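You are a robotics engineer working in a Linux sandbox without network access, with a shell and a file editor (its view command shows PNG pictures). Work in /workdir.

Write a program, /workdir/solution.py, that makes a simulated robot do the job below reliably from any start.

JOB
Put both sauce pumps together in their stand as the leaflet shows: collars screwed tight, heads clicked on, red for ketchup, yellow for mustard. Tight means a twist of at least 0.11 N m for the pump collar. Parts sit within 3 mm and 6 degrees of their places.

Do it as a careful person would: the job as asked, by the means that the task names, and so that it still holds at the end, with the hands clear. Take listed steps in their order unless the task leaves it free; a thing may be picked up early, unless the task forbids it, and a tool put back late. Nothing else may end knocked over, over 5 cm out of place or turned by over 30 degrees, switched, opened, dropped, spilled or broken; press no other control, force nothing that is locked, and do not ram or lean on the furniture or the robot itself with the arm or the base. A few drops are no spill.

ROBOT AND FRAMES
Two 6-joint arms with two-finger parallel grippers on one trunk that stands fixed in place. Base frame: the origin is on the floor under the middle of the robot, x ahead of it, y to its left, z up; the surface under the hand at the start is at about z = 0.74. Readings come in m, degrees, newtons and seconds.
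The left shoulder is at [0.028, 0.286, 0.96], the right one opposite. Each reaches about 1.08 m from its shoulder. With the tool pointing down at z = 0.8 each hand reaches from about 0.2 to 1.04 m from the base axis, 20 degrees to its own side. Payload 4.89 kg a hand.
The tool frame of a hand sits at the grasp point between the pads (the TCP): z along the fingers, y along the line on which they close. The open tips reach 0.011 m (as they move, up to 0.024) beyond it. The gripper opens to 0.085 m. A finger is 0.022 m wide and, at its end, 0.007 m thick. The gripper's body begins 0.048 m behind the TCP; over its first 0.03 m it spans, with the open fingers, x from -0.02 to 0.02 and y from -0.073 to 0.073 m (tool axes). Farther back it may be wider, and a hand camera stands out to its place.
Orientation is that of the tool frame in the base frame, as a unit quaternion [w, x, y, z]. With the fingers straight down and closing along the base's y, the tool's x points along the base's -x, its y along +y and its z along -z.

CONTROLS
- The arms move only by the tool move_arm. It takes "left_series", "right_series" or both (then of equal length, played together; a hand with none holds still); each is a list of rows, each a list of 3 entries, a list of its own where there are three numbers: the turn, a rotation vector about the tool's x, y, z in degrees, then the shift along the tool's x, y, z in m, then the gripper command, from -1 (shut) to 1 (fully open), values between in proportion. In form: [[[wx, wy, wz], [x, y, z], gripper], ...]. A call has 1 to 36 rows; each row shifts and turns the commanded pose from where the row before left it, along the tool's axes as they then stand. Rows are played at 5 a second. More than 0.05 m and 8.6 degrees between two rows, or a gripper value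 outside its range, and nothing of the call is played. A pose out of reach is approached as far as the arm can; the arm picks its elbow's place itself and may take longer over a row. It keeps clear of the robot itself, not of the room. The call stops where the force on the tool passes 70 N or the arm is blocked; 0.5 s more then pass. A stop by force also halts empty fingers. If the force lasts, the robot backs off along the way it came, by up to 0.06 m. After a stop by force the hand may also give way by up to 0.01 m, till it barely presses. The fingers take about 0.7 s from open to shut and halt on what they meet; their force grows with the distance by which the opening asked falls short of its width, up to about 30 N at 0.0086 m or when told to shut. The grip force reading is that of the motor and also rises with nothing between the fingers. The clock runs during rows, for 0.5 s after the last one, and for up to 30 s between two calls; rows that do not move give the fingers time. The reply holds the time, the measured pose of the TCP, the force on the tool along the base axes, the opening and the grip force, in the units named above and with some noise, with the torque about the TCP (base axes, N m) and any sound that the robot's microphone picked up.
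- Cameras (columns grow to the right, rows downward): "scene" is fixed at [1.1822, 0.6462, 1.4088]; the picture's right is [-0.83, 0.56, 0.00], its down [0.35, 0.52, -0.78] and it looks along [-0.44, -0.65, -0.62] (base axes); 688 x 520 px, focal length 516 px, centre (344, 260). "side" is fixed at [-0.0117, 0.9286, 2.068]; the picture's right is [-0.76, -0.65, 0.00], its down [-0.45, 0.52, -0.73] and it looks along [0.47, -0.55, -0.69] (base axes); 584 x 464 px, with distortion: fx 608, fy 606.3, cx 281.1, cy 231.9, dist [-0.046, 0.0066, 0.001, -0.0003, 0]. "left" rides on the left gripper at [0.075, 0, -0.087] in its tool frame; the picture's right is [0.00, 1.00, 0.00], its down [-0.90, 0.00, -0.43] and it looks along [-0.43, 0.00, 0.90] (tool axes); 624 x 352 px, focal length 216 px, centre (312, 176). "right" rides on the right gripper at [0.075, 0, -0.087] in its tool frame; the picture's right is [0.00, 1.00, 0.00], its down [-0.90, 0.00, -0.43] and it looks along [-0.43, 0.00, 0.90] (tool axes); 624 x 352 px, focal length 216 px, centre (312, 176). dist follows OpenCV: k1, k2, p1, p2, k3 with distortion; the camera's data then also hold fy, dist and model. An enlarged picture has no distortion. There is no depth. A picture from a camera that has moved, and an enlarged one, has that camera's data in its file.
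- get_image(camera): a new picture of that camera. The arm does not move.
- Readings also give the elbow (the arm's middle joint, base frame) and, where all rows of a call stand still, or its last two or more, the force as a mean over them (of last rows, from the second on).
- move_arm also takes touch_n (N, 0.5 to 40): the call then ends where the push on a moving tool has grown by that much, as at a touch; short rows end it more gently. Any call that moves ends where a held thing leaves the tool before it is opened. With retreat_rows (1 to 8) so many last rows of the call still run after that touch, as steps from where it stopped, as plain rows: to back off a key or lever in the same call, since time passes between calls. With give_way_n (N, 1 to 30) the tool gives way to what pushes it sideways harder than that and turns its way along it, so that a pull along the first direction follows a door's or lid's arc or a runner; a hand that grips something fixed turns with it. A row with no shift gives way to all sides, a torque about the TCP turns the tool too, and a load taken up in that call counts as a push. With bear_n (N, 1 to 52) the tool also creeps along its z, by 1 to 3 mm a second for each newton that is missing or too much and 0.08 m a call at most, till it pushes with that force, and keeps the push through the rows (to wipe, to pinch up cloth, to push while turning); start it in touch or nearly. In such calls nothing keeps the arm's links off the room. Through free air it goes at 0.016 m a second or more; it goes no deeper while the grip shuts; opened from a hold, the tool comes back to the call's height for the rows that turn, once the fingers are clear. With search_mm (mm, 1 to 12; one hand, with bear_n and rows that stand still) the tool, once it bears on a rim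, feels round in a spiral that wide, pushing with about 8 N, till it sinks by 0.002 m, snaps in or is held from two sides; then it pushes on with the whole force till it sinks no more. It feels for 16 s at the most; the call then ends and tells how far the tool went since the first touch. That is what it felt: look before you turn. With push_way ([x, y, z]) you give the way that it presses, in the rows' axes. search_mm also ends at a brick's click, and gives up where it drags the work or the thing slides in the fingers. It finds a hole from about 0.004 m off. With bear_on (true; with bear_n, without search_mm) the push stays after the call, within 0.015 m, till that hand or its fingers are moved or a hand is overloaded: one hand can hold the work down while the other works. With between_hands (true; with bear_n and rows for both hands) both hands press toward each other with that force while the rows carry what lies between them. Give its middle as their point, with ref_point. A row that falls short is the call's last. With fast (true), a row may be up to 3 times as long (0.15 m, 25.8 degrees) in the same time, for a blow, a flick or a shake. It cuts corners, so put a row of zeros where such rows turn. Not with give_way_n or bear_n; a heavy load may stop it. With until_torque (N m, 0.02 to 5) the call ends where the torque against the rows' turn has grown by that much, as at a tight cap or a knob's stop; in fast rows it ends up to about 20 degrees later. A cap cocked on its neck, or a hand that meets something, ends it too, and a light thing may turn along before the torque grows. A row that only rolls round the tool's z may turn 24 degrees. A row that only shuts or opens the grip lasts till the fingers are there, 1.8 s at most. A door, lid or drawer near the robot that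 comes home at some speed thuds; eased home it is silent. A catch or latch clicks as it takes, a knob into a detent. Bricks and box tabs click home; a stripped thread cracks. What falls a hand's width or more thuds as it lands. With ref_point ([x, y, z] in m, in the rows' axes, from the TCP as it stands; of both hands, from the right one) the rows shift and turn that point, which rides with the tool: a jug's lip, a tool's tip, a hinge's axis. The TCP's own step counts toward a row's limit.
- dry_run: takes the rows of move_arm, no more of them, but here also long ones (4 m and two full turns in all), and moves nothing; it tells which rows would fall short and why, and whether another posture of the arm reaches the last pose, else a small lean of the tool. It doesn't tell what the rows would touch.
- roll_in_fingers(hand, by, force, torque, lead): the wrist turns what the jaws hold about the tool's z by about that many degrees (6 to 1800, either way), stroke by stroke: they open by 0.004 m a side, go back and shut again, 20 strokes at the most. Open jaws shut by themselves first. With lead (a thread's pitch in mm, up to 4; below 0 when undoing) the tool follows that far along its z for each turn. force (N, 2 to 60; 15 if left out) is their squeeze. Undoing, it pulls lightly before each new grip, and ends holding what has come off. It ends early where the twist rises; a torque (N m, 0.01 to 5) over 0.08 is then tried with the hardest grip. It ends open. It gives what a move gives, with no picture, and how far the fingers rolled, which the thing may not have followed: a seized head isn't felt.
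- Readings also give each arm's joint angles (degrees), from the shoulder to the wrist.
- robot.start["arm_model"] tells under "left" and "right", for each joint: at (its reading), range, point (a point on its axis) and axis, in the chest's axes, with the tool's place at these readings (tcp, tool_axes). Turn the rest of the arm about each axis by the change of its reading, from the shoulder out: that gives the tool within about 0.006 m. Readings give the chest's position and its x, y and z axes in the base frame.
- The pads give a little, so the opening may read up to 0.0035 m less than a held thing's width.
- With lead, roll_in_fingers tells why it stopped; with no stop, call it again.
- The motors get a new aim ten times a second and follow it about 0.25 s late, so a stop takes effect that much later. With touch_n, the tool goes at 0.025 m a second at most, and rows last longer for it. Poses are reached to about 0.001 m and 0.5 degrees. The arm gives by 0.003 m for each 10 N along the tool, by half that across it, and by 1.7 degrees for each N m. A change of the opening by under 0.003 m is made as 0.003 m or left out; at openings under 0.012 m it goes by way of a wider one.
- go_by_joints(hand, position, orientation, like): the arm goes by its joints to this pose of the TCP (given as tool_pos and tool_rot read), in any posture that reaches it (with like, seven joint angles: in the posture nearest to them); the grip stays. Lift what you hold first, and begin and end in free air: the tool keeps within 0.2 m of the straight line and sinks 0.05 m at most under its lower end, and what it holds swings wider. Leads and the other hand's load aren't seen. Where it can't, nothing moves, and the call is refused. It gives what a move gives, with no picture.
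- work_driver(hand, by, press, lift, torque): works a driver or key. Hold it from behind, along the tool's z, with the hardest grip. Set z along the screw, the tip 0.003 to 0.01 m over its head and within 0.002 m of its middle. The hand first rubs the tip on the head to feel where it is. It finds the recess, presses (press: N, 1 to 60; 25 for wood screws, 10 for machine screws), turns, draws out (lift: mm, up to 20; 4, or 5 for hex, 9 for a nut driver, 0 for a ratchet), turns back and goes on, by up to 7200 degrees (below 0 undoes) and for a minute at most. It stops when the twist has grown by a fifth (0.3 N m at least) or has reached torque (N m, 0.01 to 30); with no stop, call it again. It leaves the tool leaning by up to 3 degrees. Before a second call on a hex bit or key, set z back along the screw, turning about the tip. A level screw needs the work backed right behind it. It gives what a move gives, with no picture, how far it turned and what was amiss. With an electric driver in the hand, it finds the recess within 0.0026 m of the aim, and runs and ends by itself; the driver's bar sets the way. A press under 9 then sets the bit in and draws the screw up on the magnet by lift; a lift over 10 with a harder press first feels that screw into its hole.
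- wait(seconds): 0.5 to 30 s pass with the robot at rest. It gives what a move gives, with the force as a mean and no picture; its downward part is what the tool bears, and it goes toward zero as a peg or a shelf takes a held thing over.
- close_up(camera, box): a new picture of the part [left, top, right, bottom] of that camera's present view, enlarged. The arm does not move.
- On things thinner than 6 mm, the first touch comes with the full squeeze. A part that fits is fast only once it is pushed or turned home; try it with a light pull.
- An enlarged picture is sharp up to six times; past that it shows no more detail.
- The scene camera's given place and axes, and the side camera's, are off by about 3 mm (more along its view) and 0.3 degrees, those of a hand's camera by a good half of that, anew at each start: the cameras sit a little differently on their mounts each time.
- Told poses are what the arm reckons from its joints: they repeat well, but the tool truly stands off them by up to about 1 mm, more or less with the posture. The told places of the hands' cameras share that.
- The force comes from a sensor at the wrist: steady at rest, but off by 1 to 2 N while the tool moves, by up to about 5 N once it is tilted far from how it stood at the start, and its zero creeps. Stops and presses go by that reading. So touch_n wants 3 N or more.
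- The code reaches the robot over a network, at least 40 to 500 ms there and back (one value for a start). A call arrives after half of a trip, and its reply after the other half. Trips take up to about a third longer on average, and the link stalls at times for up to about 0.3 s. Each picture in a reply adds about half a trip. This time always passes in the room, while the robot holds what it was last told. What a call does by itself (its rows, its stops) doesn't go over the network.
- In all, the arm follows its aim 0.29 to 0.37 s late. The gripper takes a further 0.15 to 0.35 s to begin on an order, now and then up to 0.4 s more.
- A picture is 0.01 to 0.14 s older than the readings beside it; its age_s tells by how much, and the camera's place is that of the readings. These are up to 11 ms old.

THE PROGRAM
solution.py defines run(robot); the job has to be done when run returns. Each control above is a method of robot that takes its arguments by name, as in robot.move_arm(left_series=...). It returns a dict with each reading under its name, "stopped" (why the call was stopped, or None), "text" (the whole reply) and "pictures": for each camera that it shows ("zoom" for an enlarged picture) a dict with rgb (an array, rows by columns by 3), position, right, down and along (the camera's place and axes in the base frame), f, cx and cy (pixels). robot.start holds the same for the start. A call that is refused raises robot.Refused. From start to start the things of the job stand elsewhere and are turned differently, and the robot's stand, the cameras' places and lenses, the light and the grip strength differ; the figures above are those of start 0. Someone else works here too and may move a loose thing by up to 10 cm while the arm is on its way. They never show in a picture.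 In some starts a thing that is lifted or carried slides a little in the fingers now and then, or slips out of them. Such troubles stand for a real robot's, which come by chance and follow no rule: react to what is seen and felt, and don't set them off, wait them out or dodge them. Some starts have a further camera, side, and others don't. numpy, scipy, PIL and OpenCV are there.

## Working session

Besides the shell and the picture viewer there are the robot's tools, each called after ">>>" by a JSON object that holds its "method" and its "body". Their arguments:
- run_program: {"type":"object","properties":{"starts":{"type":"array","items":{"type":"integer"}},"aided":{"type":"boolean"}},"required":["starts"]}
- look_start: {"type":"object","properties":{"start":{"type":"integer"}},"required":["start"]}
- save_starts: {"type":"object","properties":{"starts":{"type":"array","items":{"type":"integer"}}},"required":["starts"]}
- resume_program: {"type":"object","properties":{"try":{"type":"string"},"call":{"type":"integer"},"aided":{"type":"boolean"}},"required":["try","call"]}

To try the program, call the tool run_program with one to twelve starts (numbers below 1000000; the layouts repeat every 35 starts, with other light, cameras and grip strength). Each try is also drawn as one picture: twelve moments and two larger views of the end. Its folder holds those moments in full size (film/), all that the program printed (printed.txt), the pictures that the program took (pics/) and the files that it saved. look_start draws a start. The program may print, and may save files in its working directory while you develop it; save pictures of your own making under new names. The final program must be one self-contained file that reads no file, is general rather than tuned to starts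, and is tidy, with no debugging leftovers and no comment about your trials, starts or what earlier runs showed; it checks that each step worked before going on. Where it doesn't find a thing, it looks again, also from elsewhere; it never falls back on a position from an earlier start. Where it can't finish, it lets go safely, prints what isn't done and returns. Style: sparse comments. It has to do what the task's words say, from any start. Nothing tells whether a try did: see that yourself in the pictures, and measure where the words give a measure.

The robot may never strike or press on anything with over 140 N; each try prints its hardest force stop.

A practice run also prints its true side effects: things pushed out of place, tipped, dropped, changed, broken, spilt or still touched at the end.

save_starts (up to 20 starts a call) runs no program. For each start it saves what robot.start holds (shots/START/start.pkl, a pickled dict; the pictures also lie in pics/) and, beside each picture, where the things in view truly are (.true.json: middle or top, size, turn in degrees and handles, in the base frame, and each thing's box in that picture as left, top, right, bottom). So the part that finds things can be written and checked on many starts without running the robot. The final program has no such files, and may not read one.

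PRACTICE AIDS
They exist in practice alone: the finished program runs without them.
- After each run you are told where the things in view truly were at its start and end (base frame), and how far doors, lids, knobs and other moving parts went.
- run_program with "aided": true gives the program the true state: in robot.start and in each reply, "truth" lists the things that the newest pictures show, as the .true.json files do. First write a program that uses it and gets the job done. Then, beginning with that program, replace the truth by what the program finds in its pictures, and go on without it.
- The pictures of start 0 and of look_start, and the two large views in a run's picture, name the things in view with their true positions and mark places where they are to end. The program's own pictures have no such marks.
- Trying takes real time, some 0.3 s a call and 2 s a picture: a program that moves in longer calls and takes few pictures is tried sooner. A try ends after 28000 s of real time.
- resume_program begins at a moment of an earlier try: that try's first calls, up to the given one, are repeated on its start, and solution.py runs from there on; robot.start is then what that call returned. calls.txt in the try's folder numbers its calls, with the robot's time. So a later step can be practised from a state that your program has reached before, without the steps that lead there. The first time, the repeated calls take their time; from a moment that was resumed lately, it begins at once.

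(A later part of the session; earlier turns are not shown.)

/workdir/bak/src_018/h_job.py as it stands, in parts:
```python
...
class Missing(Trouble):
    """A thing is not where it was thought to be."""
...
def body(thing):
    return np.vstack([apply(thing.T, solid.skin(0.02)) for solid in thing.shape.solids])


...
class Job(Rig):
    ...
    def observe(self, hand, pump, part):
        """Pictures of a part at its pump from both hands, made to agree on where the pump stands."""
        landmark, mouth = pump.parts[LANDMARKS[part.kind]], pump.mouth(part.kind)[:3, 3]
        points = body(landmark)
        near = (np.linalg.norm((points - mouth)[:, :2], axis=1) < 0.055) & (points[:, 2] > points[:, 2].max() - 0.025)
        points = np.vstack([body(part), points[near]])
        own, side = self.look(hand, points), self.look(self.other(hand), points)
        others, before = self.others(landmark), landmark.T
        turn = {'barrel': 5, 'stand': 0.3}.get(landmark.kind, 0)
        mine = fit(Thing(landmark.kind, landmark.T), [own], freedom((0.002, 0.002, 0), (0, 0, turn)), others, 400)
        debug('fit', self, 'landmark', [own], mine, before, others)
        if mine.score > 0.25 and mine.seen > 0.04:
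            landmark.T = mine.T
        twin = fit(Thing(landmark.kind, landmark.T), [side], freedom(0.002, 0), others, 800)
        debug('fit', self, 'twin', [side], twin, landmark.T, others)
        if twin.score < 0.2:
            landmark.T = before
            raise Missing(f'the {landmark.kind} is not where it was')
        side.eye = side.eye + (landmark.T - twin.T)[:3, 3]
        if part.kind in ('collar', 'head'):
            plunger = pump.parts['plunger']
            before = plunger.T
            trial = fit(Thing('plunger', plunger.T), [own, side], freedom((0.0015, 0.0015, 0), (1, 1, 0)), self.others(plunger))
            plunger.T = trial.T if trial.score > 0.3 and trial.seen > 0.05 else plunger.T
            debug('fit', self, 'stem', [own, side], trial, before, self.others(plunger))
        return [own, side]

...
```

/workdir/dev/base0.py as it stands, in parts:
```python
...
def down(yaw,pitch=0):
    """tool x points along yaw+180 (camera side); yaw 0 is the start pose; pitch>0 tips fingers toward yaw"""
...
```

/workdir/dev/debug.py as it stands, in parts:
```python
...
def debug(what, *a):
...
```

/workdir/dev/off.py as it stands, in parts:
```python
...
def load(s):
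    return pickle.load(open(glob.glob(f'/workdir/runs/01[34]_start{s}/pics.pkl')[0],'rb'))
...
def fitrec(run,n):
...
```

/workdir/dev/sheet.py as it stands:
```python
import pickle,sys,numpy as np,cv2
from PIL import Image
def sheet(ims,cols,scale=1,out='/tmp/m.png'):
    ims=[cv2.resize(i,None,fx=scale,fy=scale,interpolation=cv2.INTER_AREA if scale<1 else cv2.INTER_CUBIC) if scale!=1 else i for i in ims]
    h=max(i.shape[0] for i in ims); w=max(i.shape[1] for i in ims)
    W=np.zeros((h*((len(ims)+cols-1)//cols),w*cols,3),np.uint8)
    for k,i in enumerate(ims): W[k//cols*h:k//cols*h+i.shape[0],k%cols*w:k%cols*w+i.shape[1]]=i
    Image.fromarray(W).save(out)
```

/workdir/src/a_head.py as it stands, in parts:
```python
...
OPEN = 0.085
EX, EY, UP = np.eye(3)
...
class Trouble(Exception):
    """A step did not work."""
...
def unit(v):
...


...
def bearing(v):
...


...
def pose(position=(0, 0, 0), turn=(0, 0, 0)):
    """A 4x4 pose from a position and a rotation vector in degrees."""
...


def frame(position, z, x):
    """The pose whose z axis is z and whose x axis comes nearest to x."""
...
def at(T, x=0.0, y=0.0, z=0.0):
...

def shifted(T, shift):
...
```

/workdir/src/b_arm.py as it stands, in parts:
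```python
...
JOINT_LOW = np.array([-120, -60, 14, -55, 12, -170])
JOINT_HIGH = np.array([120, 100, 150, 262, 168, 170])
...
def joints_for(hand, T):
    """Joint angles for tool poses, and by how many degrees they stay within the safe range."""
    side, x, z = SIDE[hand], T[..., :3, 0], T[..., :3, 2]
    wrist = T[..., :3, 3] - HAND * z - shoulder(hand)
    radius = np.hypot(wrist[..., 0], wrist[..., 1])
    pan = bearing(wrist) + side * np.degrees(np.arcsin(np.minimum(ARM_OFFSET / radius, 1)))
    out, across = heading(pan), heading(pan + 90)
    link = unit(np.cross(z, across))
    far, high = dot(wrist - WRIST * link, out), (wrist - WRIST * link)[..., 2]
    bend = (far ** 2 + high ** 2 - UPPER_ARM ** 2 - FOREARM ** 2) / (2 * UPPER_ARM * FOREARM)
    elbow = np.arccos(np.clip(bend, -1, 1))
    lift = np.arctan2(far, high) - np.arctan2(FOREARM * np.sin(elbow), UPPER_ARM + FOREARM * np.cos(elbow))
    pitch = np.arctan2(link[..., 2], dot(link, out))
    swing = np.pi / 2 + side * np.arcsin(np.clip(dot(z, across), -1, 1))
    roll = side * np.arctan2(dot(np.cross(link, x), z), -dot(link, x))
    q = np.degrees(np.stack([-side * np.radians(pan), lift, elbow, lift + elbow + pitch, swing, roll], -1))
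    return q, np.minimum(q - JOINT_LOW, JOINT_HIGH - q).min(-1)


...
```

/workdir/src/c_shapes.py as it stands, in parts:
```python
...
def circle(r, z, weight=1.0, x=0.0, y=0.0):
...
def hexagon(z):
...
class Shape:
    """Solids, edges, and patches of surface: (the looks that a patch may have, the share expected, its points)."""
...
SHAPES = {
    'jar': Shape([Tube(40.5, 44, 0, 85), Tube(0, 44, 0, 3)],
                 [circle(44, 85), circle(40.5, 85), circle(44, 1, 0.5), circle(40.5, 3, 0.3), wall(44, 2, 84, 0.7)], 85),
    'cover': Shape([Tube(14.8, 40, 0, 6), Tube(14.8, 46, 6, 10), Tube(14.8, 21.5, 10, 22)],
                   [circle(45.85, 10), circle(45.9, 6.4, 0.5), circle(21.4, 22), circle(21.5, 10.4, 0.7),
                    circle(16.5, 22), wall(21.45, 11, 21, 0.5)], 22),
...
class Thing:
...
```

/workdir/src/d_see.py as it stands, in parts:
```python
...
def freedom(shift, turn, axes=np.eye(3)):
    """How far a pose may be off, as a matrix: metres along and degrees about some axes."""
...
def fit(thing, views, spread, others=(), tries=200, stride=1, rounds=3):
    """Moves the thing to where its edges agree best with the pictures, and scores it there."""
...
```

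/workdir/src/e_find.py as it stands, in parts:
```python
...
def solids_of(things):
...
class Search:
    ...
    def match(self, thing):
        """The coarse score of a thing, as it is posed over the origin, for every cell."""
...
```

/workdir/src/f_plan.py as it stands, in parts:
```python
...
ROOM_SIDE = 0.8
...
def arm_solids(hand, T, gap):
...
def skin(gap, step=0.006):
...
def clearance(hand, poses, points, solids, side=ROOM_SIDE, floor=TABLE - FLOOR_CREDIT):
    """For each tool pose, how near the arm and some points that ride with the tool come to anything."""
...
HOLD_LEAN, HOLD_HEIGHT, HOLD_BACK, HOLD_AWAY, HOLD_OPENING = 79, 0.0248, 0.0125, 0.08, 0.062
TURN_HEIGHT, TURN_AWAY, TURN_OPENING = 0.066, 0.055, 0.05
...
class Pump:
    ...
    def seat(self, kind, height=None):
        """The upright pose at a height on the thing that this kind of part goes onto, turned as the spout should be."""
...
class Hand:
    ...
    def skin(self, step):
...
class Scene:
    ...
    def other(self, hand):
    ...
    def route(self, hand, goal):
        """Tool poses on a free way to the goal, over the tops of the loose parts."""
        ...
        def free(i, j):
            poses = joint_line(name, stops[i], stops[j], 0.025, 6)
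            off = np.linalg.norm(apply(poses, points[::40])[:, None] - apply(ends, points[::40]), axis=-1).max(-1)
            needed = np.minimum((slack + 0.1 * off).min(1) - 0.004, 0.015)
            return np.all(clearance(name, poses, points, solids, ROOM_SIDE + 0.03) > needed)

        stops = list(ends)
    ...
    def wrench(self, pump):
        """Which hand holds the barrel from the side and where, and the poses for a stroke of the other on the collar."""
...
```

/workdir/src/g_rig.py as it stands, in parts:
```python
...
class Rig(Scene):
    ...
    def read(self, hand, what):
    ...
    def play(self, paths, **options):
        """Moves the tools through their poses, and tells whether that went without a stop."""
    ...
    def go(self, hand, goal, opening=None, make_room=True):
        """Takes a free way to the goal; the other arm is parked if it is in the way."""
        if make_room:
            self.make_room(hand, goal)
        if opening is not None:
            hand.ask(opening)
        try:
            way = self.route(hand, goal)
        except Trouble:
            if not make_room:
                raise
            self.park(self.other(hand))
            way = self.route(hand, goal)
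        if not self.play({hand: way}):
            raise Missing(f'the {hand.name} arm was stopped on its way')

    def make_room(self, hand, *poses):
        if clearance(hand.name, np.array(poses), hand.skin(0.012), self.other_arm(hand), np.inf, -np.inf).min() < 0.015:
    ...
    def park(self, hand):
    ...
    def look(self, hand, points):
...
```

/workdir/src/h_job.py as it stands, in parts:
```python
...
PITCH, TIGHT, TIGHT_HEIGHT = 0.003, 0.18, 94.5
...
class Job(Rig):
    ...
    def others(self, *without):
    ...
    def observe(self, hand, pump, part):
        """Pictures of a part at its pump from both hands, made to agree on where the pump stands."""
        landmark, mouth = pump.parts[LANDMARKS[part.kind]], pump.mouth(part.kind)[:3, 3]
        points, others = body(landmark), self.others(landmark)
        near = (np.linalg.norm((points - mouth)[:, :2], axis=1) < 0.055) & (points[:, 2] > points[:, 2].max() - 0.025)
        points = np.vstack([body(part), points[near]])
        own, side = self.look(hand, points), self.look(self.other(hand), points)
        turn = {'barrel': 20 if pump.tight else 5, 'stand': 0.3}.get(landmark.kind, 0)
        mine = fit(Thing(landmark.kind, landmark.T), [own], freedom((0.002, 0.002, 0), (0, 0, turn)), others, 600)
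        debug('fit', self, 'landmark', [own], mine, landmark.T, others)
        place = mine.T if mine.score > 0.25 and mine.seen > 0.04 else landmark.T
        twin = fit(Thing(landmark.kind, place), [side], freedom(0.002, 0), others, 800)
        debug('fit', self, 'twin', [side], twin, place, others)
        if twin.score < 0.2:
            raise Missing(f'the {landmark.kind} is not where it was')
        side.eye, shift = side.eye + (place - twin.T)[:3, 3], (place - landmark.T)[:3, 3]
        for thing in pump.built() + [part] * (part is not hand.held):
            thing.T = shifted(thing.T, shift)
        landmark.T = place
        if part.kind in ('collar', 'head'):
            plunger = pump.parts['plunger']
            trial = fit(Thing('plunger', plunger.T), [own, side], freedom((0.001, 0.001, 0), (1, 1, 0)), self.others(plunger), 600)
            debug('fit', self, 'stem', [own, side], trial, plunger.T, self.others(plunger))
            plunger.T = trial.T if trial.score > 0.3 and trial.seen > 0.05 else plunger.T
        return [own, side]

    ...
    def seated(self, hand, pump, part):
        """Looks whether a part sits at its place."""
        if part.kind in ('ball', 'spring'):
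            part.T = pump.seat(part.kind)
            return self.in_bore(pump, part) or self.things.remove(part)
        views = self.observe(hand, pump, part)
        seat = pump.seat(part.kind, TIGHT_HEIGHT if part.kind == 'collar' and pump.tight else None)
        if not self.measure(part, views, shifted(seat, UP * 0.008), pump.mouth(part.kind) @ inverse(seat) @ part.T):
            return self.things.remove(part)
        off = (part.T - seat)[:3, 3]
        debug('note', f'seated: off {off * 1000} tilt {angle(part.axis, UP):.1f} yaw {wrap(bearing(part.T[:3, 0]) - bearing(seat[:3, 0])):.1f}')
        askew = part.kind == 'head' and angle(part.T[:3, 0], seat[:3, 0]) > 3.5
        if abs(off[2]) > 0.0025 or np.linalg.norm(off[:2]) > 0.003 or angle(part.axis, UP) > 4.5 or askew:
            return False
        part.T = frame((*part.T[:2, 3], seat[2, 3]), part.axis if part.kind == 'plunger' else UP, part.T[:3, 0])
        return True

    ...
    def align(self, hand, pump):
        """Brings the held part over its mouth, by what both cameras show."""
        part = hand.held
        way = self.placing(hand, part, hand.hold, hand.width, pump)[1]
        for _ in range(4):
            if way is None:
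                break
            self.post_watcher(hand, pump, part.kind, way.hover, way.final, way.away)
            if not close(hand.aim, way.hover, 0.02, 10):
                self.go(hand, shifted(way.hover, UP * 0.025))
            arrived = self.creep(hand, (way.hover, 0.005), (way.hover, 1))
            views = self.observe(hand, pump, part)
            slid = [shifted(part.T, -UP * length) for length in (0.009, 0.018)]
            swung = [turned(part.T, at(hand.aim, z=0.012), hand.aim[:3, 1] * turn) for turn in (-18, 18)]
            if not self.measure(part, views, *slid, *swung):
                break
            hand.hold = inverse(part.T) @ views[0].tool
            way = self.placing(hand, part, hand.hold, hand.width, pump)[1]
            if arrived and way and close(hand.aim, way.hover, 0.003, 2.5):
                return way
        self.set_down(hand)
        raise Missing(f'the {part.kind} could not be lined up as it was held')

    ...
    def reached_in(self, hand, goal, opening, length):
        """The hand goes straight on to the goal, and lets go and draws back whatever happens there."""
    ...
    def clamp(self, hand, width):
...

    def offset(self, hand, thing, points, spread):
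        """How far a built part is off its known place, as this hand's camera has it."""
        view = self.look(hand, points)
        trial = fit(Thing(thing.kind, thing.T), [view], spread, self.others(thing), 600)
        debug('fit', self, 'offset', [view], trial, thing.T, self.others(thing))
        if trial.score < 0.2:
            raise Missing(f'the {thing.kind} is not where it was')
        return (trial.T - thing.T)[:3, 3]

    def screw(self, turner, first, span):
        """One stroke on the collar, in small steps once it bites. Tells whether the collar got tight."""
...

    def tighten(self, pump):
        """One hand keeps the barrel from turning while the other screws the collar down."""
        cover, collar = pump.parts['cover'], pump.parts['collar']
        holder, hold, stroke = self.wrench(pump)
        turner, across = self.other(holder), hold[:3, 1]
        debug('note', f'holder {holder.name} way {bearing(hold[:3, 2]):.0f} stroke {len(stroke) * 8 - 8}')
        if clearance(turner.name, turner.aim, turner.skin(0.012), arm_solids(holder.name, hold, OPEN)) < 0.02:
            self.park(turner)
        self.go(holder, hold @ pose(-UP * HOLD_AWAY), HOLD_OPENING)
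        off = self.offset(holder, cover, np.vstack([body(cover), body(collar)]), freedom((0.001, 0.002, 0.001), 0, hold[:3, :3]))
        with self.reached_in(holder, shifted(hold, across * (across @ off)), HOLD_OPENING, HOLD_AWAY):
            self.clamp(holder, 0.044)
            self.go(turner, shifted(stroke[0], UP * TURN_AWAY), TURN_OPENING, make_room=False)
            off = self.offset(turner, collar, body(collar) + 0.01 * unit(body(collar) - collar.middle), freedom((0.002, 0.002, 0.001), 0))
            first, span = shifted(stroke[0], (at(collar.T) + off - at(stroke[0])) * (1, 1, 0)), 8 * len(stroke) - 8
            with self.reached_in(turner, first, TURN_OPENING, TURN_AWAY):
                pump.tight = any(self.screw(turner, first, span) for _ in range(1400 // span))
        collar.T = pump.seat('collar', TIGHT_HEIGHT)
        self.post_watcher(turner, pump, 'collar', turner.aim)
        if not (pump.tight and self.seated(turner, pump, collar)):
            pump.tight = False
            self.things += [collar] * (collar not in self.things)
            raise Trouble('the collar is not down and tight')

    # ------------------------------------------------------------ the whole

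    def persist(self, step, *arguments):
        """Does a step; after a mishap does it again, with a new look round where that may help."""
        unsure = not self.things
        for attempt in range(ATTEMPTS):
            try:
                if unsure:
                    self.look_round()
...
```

View /tmp/m.png

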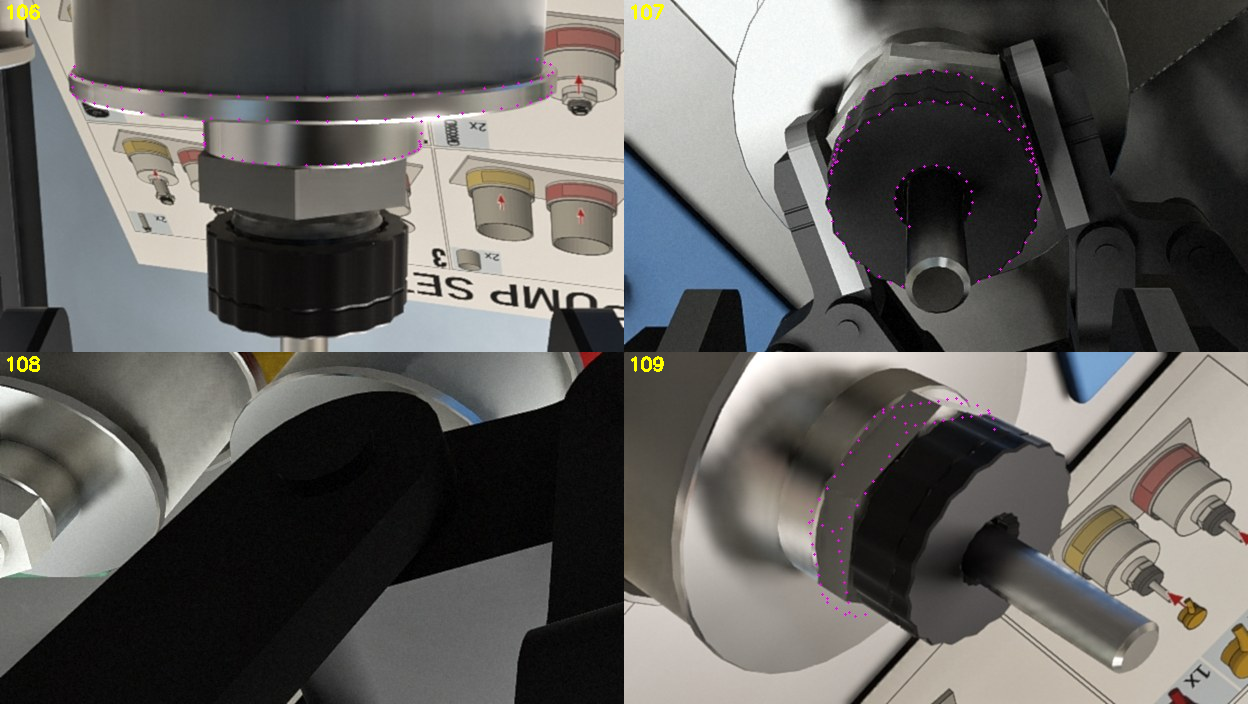

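```bash
cd /workdir; export OMP_NUM_THREADS=1 OPENBLAS_NUM_THREADS=1; cp -r src bak/src_022; python3 - <<'EOF'
import re
def sub(f,a,b):
    s=open(f).read(); assert s.count(a)==1,(f,a,s.count(a)); open(f,'w').write(s.replace(a,b))
sub('src/b_arm.py',"""    return q, np.minimum(q - JOINT_LOW, JOINT_HIGH - q).min(-1)
""","""    off_forearm = 136 + 0.35 * np.abs(q[..., 3] - 180) - q[..., 4]
    return q, np.minimum(np.minimum(q - JOINT_LOW, JOINT_HIGH - q).min(-1), off_forearm)
""")
sub('src/f_plan.py',"""            return np.all(clearance(name, poses, points, solids, ROOM_SIDE + 0.03) > needed)
""","""            within = joints_for(name, poses)[1].min() > min(joints_for(name, ends)[1].min(), 0) - 1
            return within and np.all(clearance(name, poses, points, solids, ROOM_SIDE + 0.03) > needed)
""")
sub('src/g_rig.py',"""        try:
            way = self.route(hand, goal)
        except Trouble:
            if not make_room:
                raise
            self.park(self.other(hand))
            way = self.route(hand, goal)
        if not self.play({hand: way}):
            raise Missing(f'the {hand.name} arm was stopped on its way')
""","""        for _ in range(3):
            try:
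                way = self.route(hand, goal)
            except Trouble:
                if not make_room:
                    raise
                self.park(self.other(hand))
                way = self.route(hand, goal)
            if self.play({hand: way}):
                return
            if self.reading['stopped']:
                break
        raise Missing(f'the {hand.name} arm was stopped on its way')
""")
h='src/h_job.py'
sub(h,"{'barrel': 20 if pump.tight else 5, 'stand': 0.3}","{'barrel': 5, 'stand': 0.3}")
sub(h,"pump.seat(part.kind, TIGHT_HEIGHT if part.kind == 'collar' and pump.tight else None)","pump.seat(part.kind)")
sub(h,"for turn in (-18, 18)]\n","for turn in (-18, 18) if part.kind != 'ball']\n")
sub(h,'''    def offset(self, hand, thing, points, spread):
        """How far a built part is off its known place, as this hand's camera has it."""
        view = self.look(hand, points)
        trial = fit(Thing(thing.kind, thing.T), [view], spread, self.others(thing), 600)
''','''    def offset(self, view, thing, spread, start=0):
        """How far a built part is off its known place, as this picture has it."""
        trial = fit(Thing(thing.kind, shifted(thing.T, start)), [view], spread, self.others(thing), 600)
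''')
s=open(h).read()
i=s.index('    def tighten(self'); j=s.index('    # ------------------------------------------------------------ the whole')
s=s[:i]+'''    def side_look(self, hand, pump):
        """How far the pump is off its known place, and how high the collar stands over the barrel's hexagon."""
        cover, collar = pump.parts['cover'], pump.parts['collar']
        view = self.look(hand, np.vstack([body(cover), body(collar)]))
        off = self.offset(view, cover, freedom((0.001, 0.002, 0.001), 0, hand.aim[:3, :3]))
        collar.T = pump.seat('collar', TIGHT_HEIGHT)
        gap = (self.offset(view, collar, freedom((0.001, 0.001, 0.004), 0), off + UP * 0.003) - off)[2]
        collar.T = shifted(collar.T, UP * gap)
        debug('note', f'collar gap {gap * 1000:.1f}')
        return off, gap

    def screw_down(self, turner, collar, stroke):
        self.go(turner, shifted(stroke[0], UP * TURN_AWAY), TURN_OPENING, make_room=False)
        view = self.look(turner, body(collar) + 0.01 * unit(body(collar) - collar.middle))
        off = self.offset(view, collar, freedom((0.002, 0.002, 0.001), 0))
        first, span = shifted(stroke[0], (at(collar.T) + off - at(stroke[0])) * (1, 1, 0)), 8 * len(stroke) - 8
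        with self.reached_in(turner, first, TURN_OPENING, TURN_AWAY):
            return any(self.screw(turner, first, span) for _ in range(1400 // span))

    def tighten(self, pump):
        """One hand keeps the barrel from turning while the other screws the collar down."""
        holder, hold, stroke = self.wrench(pump)
        turner, across = self.other(holder), hold[:3, 1]
        debug('note', f'holder {holder.name} way {bearing(hold[:3, 2]):.0f} stroke {len(stroke) * 8 - 8}')
        if clearance(turner.name, turner.aim, turner.skin(0.012), arm_solids(holder.name, hold, OPEN)) < 0.02:
            self.park(turner)
        self.go(holder, hold @ pose(-UP * HOLD_AWAY), HOLD_OPENING)
        off, gap = self.side_look(holder, pump)
        if not pump.tight:
            with self.reached_in(holder, shifted(hold, across * (across @ off)), HOLD_OPENING, HOLD_AWAY):
                self.clamp(holder, 0.044)
                pump.tight = self.screw_down(turner, pump.parts['collar'], stroke)
            off, gap = self.side_look(holder, pump)
        pump.tight = pump.tight and gap < 0.002
        if not pump.tight:
            raise Trouble('the collar is not down and tight')

'''+s[j:]
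open(h,'w').write(s)
EOF
cat > /tmp/a.py <<'EOF'
exec(open('/workdir/dev/off.py').read())
import re
for run in ('022_start15','022_start8','018_start1','018_start2','018_start4','018_start5'):
    for l in open(f'/workdir/runs/{run}/log.txt'):
        m=re.match(r'\s+#(\d+) (offset|hold\w*) cover',l)
        if not m: continue
        R=fitrec(run,int(m[1])); v=R['V'][0]; A=R['all']
        cover=min([t for t in A if t.kind=='cover'],key=lambda t:np.linalg.norm(t.T-R['T']))
        collar=min([t for t in A if t.kind=='collar'],key=lambda t:np.linalg.norm(t.middle-cover.middle))
        barrel=min([t for t in A if t.kind=='barrel'],key=lambda t:np.linalg.norm(t.middle-cover.middle))
        off=(R['T']-R['before'])[:3,3]
        T0=frame((*at(barrel.T,z=0.106)[:2],barrel.T[2,3]+0.0945),UP,EX)
        t=fit(Thing('collar',shifted(T0,off+UP*0.003)),[v],freedom((0.001,0.001,0.004),0),solids_of([t for t in A if t is not collar]),600)
        print(run,m[1],f'{t.score:.2f} {t.seen:.2f}',((t.T-T0)[:3,3]-off)*1000)
EOF
python3 /tmp/a.py; python3 dev/tplan.py | grep -E 'START|coll|TROUBLE|NONE' | cut -c1-220
```

```text
022_start15 106 0.37 0.36 [0.2  0.37 1.51]
022_start15 111 0.57 0.35 [0.33 0.28 0.59]
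022_start15 116 0.55 0.35 [0.16 0.6  0.86]
022_start15 121 0.51 0.36 [0.21 0.48 0.98]
022_start15 126 0.51 0.36 [0.22 0.47 0.98]
022_start15 132 0.52 0.36 [0.22 0.48 0.91]
022_start15 137 0.52 0.35 [0.19 0.43 0.91]
022_start15 144 0.51 0.36 [0.19 0.44 0.92]
022_start8 92 0.41 0.39 [-0.3  -0.92  5.84]
022_start8 107 0.38 0.37 [-0.05  0.1   1.9 ]
018_start1 91 0.49 0.35 [-0.61  0.2   1.19]
018_start1 106 0.43 0.33 [0.03 0.11 1.04]
018_start2 83 0.35 0.32 [ 0.05 -0.02  1.29]
018_start2 94 0.44 0.36 [0.39 0.17 1.12]
018_start4 84 0.42 0.36 [ 0.42 -0.16  1.05]
018_start4 86 0.49 0.35 [-0.14  0.    0.4 ]
018_start4 88 0.63 0.26 [-0.93  0.23 -0.63]
018_start4 99 0.48 0.35 [-0.35  0.09  1.08]
START 0
  coll l c0.0 t19 l19/0 d0 0.4s w135 0.5s r25,13,12 0.1s W l 240 0.3s | coll r c0.0 t0 l0/0 d0 0.3s w115 0.5s r7,13,13 0.1s W r 240 0.4s
START 2
  coll l c0.0 t0 l0/0 d0 0.3s w115 0.5s r7,9,12 0.1s W l 240 0.3s | coll r c0.0 t20 l20/0 d0 0.4s w115 0.5s r6,12,11 0.1s W r 240 0.3s
START 3
  coll l c0.0 t0 l0/0 d0 0.3s w135 0.5s r12,14,10 0.1s W r 240 0.4s | coll r c0.0 t0 l0/0 d0 0.2s w35 0.4s r11,11,22 0.1s W l 240 0.3s
START 4
  coll l c0.0 t17 l17/0 d0 0.4s w35 0.4s r13,12,11 0.1s W l 240 0.3s | coll r c0.0 t0 l0/0 d0 0.3s w115 0.5s r7,13,17 0.1s W r 240 0.3s
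START 5
  coll l c0.0 t0 l0/0 d0 0.2s w115 0.5s r14,13,17 0.1s W l 240 0.2s | coll r c0.0 t21 l11/10 d0 1.7s w115 0.5s r6,15,17 0.1s W r 240 0.3s
START 7
  coll l c0.0 t20 l10/10 d0 0.7s w115 0.4s r7,12,16 0.1s W r 240 0.3s | coll r c0.0 t0 l0/0 d0 0.3s w35 0.4s r11,12,9 0.1s W r 240 0.3s
START 8
  coll l c0.0 t0 l0/0 d0 0.2s w115 0.5s r7,10,13 0.1s W l 240 0.2s | coll r c0.0 t0 l0/0 d0 0.2s w135 0.5s r8,10,13 0.1s W r 240 0.3s
  head NONE tilt 81 at [778.8  477.95 754.82] 2.0s transfer ('left', np.float64(0.033600000000000005)) 0.4s | head r c0.1 t0 l0/0 d0 0.4s w126 0.5s r2,12,11 0.1s
START 9
  coll l c0.0 t21 l21/0 d0 0.3s w135 0.5s r7,11,13 0.1s W l 240 0.2s | coll r c0.0 t0 l0/0 d0 0.2s w135 0.5s r8,14,13 0.1s W r 240 0.2s
START 12
  coll l c0.0 t0 l0/0 d0 0.3s w35 0.4s r8,10,11 0.1s W r 240 0.3s | coll r c0.0 t0 l10/10 d0 0.2s w55 0.4s r10,12,15 0.1s W r 240 0.3s
START 15
  plun NONE tilt 94 at [700.6  203.73 747.37] 0.2s transfer ('left', np.float64(0.021)) 3.1s | plun r c0.0 t0 l0/0 d0 0.9s w110 0.0s r2,6,9 0.1s
  coll l c0.0 t0 l0/0 d0 0.4s w115 0.5s r6,12,17 0.1s W r 240 0.3s | coll r c0.0 t0 l0/0 d0 0.3s w50 0.4s r11,10,9 0.1s W l 240 0.4s
START 19
  coll l c0.0 t0 l0/0 d0 0.3s w115 0.5s r7,10,12 0.1s W l 240 0.3s | coll r c0.0 t18 l18/0 d0 0.4s w115 0.5s r7,12,12 0.1s W r 240 0.3s
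START 25
  plun NONE tilt 86 at [713.1  113.12 751.86] 1.4s transfer ('left', np.float64(0.021)) 2.2s | plun r c0.0 t0 l0/0 d0 0.7s w75 0.0s r2,7,10 0.1s
  coll l c0.0 t0 l0/0 d0 0.3s w115 0.5s r7,10,11 0.1s W l 240 0.3s | coll r c0.0 t17 l17/0 d0 0.3s w35 0.5s r11,12,16 0.1s W r 240 0.3s
START 28
  coll l c0.0 t0 l0/0 d0 0.2s w135 0.5s r10,10,13 0.1s W l 240 0.2s | coll r c0.0 t0 l0/0 d0 0.3s w50 0.4s r11,14,13 0.1s W r 240 0.3s
START 30
  coll r c0.0 t0 l10/10 d0 0.3s w55 0.4s r12,9,11 0.1s TROUBLE no room for two hands at the pump | coll l c0.2 t19 l19/0 d0 0.3s w35 0.4s r10,12,19 0.1s TROUBLE no room for two hands at the pump
START 34
  coll l c0.0 t0 l0/0 d0 0.2s w50 0.4s r11,12,16 0.1s W r 240 0.3s | coll r c0.0 t0 l0/0 d0 0.3s w115 0.5s r6,14,17 0.1s W l 240 0.3s
```

```bash
cd /workdir; export OMP_NUM_THREADS=1 OPENBLAS_NUM_THREADS=1; cat > /tmp/a.py <<'EOF'
exec(open('/workdir/dev/off.py').read())
import re
base=SHAPES['collar']
for z,w in ((None,0),(12,1),(12.5,1),(13,1),(13.5,1),(14,1)):
  if z: SHAPES['collar']=Shape(base.solids,[base.edges,circle(19.7,z,w)],17)
  out=[]
  for run in ('022_start15','022_start8','018_start1','018_start2','018_start4'):
    for l in open(f'/workdir/runs/{run}/log.txt'):
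        m=re.match(r'\s+#(\d+) (offset|hold\w*) cover',l)
        if not m or int(m[1])>118: continue
        R=fitrec(run,int(m[1])); v=R['V'][0]; A=R['all']
        cover=min([t for t in A if t.kind=='cover'],key=lambda t:np.linalg.norm(t.T-R['T']))
        collar=min([t for t in A if t.kind=='collar'],key=lambda t:np.linalg.norm(t.middle-cover.middle))
        barrel=min([t for t in A if t.kind=='barrel'],key=lambda t:np.linalg.norm(t.middle-cover.middle))
        off=(R['T']-R['before'])[:3,3]
        T0=frame((*at(barrel.T,z=0.106)[:2],barrel.T[2,3]+0.0945),UP,EX); r=[]
        for st in (0,0.006):
            t=fit(Thing('collar',shifted(T0,off+UP*st)),[v],freedom((0.001,0.001,0.001),0),solids_of([t for t in A if t is not collar]),600)
            r.append(f'{t.score:.2f}@{((t.T-T0)[:3,3]-off)[2]*1000:.1f}')
        out.append('/'.join(r))
  print(z,' '.join(out))
EOF
python3 /tmp/a.py; cat > /tmp/b.py <<'EOF'
exec(open('/workdir/dev/off.py').read())
F=[Thing(k,T,c) for k,T,c in pickle.load(open(f'/tmp/found30.pkl','rb'))]
for t in F: print(t.kind,t.colour,t.T[:3,3]*1000,round(bearing(t.T[:3,0])))
EOF
python3 /tmp/b.py; ls shots/30 shots/30/pics
```

```text
None 0.37@0.4/0.41@6.7 0.58@0.4/0.17@6.0 0.58@0.7/0.17@6.0 0.34@0.0/0.41@6.0 0.39@0.5/0.41@6.5 0.50@1.0/0.49@6.5 0.43@0.7/0.42@6.3 0.36@1.0/0.44@6.5 0.43@0.9/0.45@6.3 0.45@0.7/0.44@6.2 0.56@0.2/0.15@6.0 0.63@-0.6/0.19@5.6 0.47@0.8/0.45@6.3
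12 0.28@0.4/0.41@6.7 0.51@0.4/0.31@5.7 0.53@0.6/0.31@5.9 0.26@0.1/0.39@5.8 0.29@0.5/0.42@6.6 0.38@1.0/0.50@6.5 0.31@0.7/0.41@6.3 0.26@1.0/0.45@6.4 0.33@0.9/0.42@6.3 0.33@0.7/0.47@6.3 0.55@0.1/0.27@5.5 0.60@-0.6/0.27@4.6 0.36@0.8/0.44@6.4
12.5 0.28@0.4/0.36@6.6 0.48@0.4/0.30@5.3 0.49@0.6/0.29@5.5 0.27@0.1/0.37@5.9 0.30@0.5/0.42@6.4 0.38@1.0/0.48@6.4 0.31@0.7/0.42@6.2 0.26@1.0/0.44@6.4 0.31@0.7/0.43@6.3 0.33@0.7/0.45@6.1 0.54@0.1/0.27@5.2 0.59@-0.6/0.28@4.2 0.36@0.8/0.46@6.3
13 0.28@0.4/0.32@6.7 0.45@0.4/0.31@4.9 0.43@0.6/0.28@5.1 0.26@0.1/0.32@5.9 0.29@0.5/0.35@6.5 0.38@1.0/0.41@6.4 0.31@0.7/0.34@6.2 0.26@1.0/0.36@6.5 0.33@0.9/0.39@6.3 0.28@0.7/0.36@6.2 0.48@-0.1/0.28@4.8 0.49@-0.6/0.15@5.6 0.35@0.8/0.39@6.3
13.5 0.28@0.4/0.32@6.7 0.43@0.4/0.30@4.5 0.43@0.7/0.27@4.7 0.26@0.1/0.31@6.0 0.29@0.5/0.34@4.6 0.38@1.0/0.38@6.5 0.31@0.7/0.32@6.3 0.27@1.0/0.34@6.5 0.31@0.7/0.35@6.3 0.28@0.7/0.34@6.2 0.41@0.2/0.25@4.6 0.44@-0.6/0.15@5.6 0.35@0.8/0.35@6.3
14 0.28@0.4/0.33@4.8 0.43@0.4/0.13@5.9 0.42@0.7/0.27@4.3 0.26@0.1/0.31@6.0 0.29@0.5/0.28@5.1 0.38@1.0/0.38@4.4 0.31@0.7/0.32@6.3 0.26@1.0/0.34@4.5 0.31@0.7/0.35@6.3 0.34@0.7/0.33@6.2 0.41@0.2/0.10@6.1 0.43@-0.6/0.14@5.6 0.35@0.8/0.35@4.3
left board blue [ 753.38 -233.57  739.69] -180
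right board green [755.62 335.31 739.38] 180
stand yellow [872.38  57.76 739.68] 83
leaflet yellow [570.67  41.86 740.07] 180
jar None [639.8  414.   747.43] 0
jar None [ 633.37 -303.08  747.47] 0
cover None [ 669.04 -173.96  747.43] 90
cover None [670.74 276.02 745.56] 0
head yellow [809.72 326.83 747.65] 32
head red [ 827.77 -343.21  747.79] 91
barrel None [ 774.01 -308.67  747.21] 30
barrel None [857.04 239.44 746.34] 49
collar dark [ 881.7  -160.9   747.68] 0
collar dark [805.9  463.63 745.62] 90
plunger dark [ 720.01 -381.68  750.36] 96
plunger dark [750.55 476.84 749.89] -84
spring glitter [ 835.67 -223.41  747.88] -90
spring glitter [862.88 409.38 747.94] 135
ball glitter [ 808.7  -167.14  747.86] 0
ball glitter [742.13 275.04 747.87] 0
shots/30:
pics
start.pkl

shots/30/pics:
000_left.json
000_left.png
000_left.true.json
000_right.json
000_right.png
000_right.true.json
000_scene.json
000_scene.png
000_scene.true.json
000_side.json
000_side.png
000_side.true.json
```

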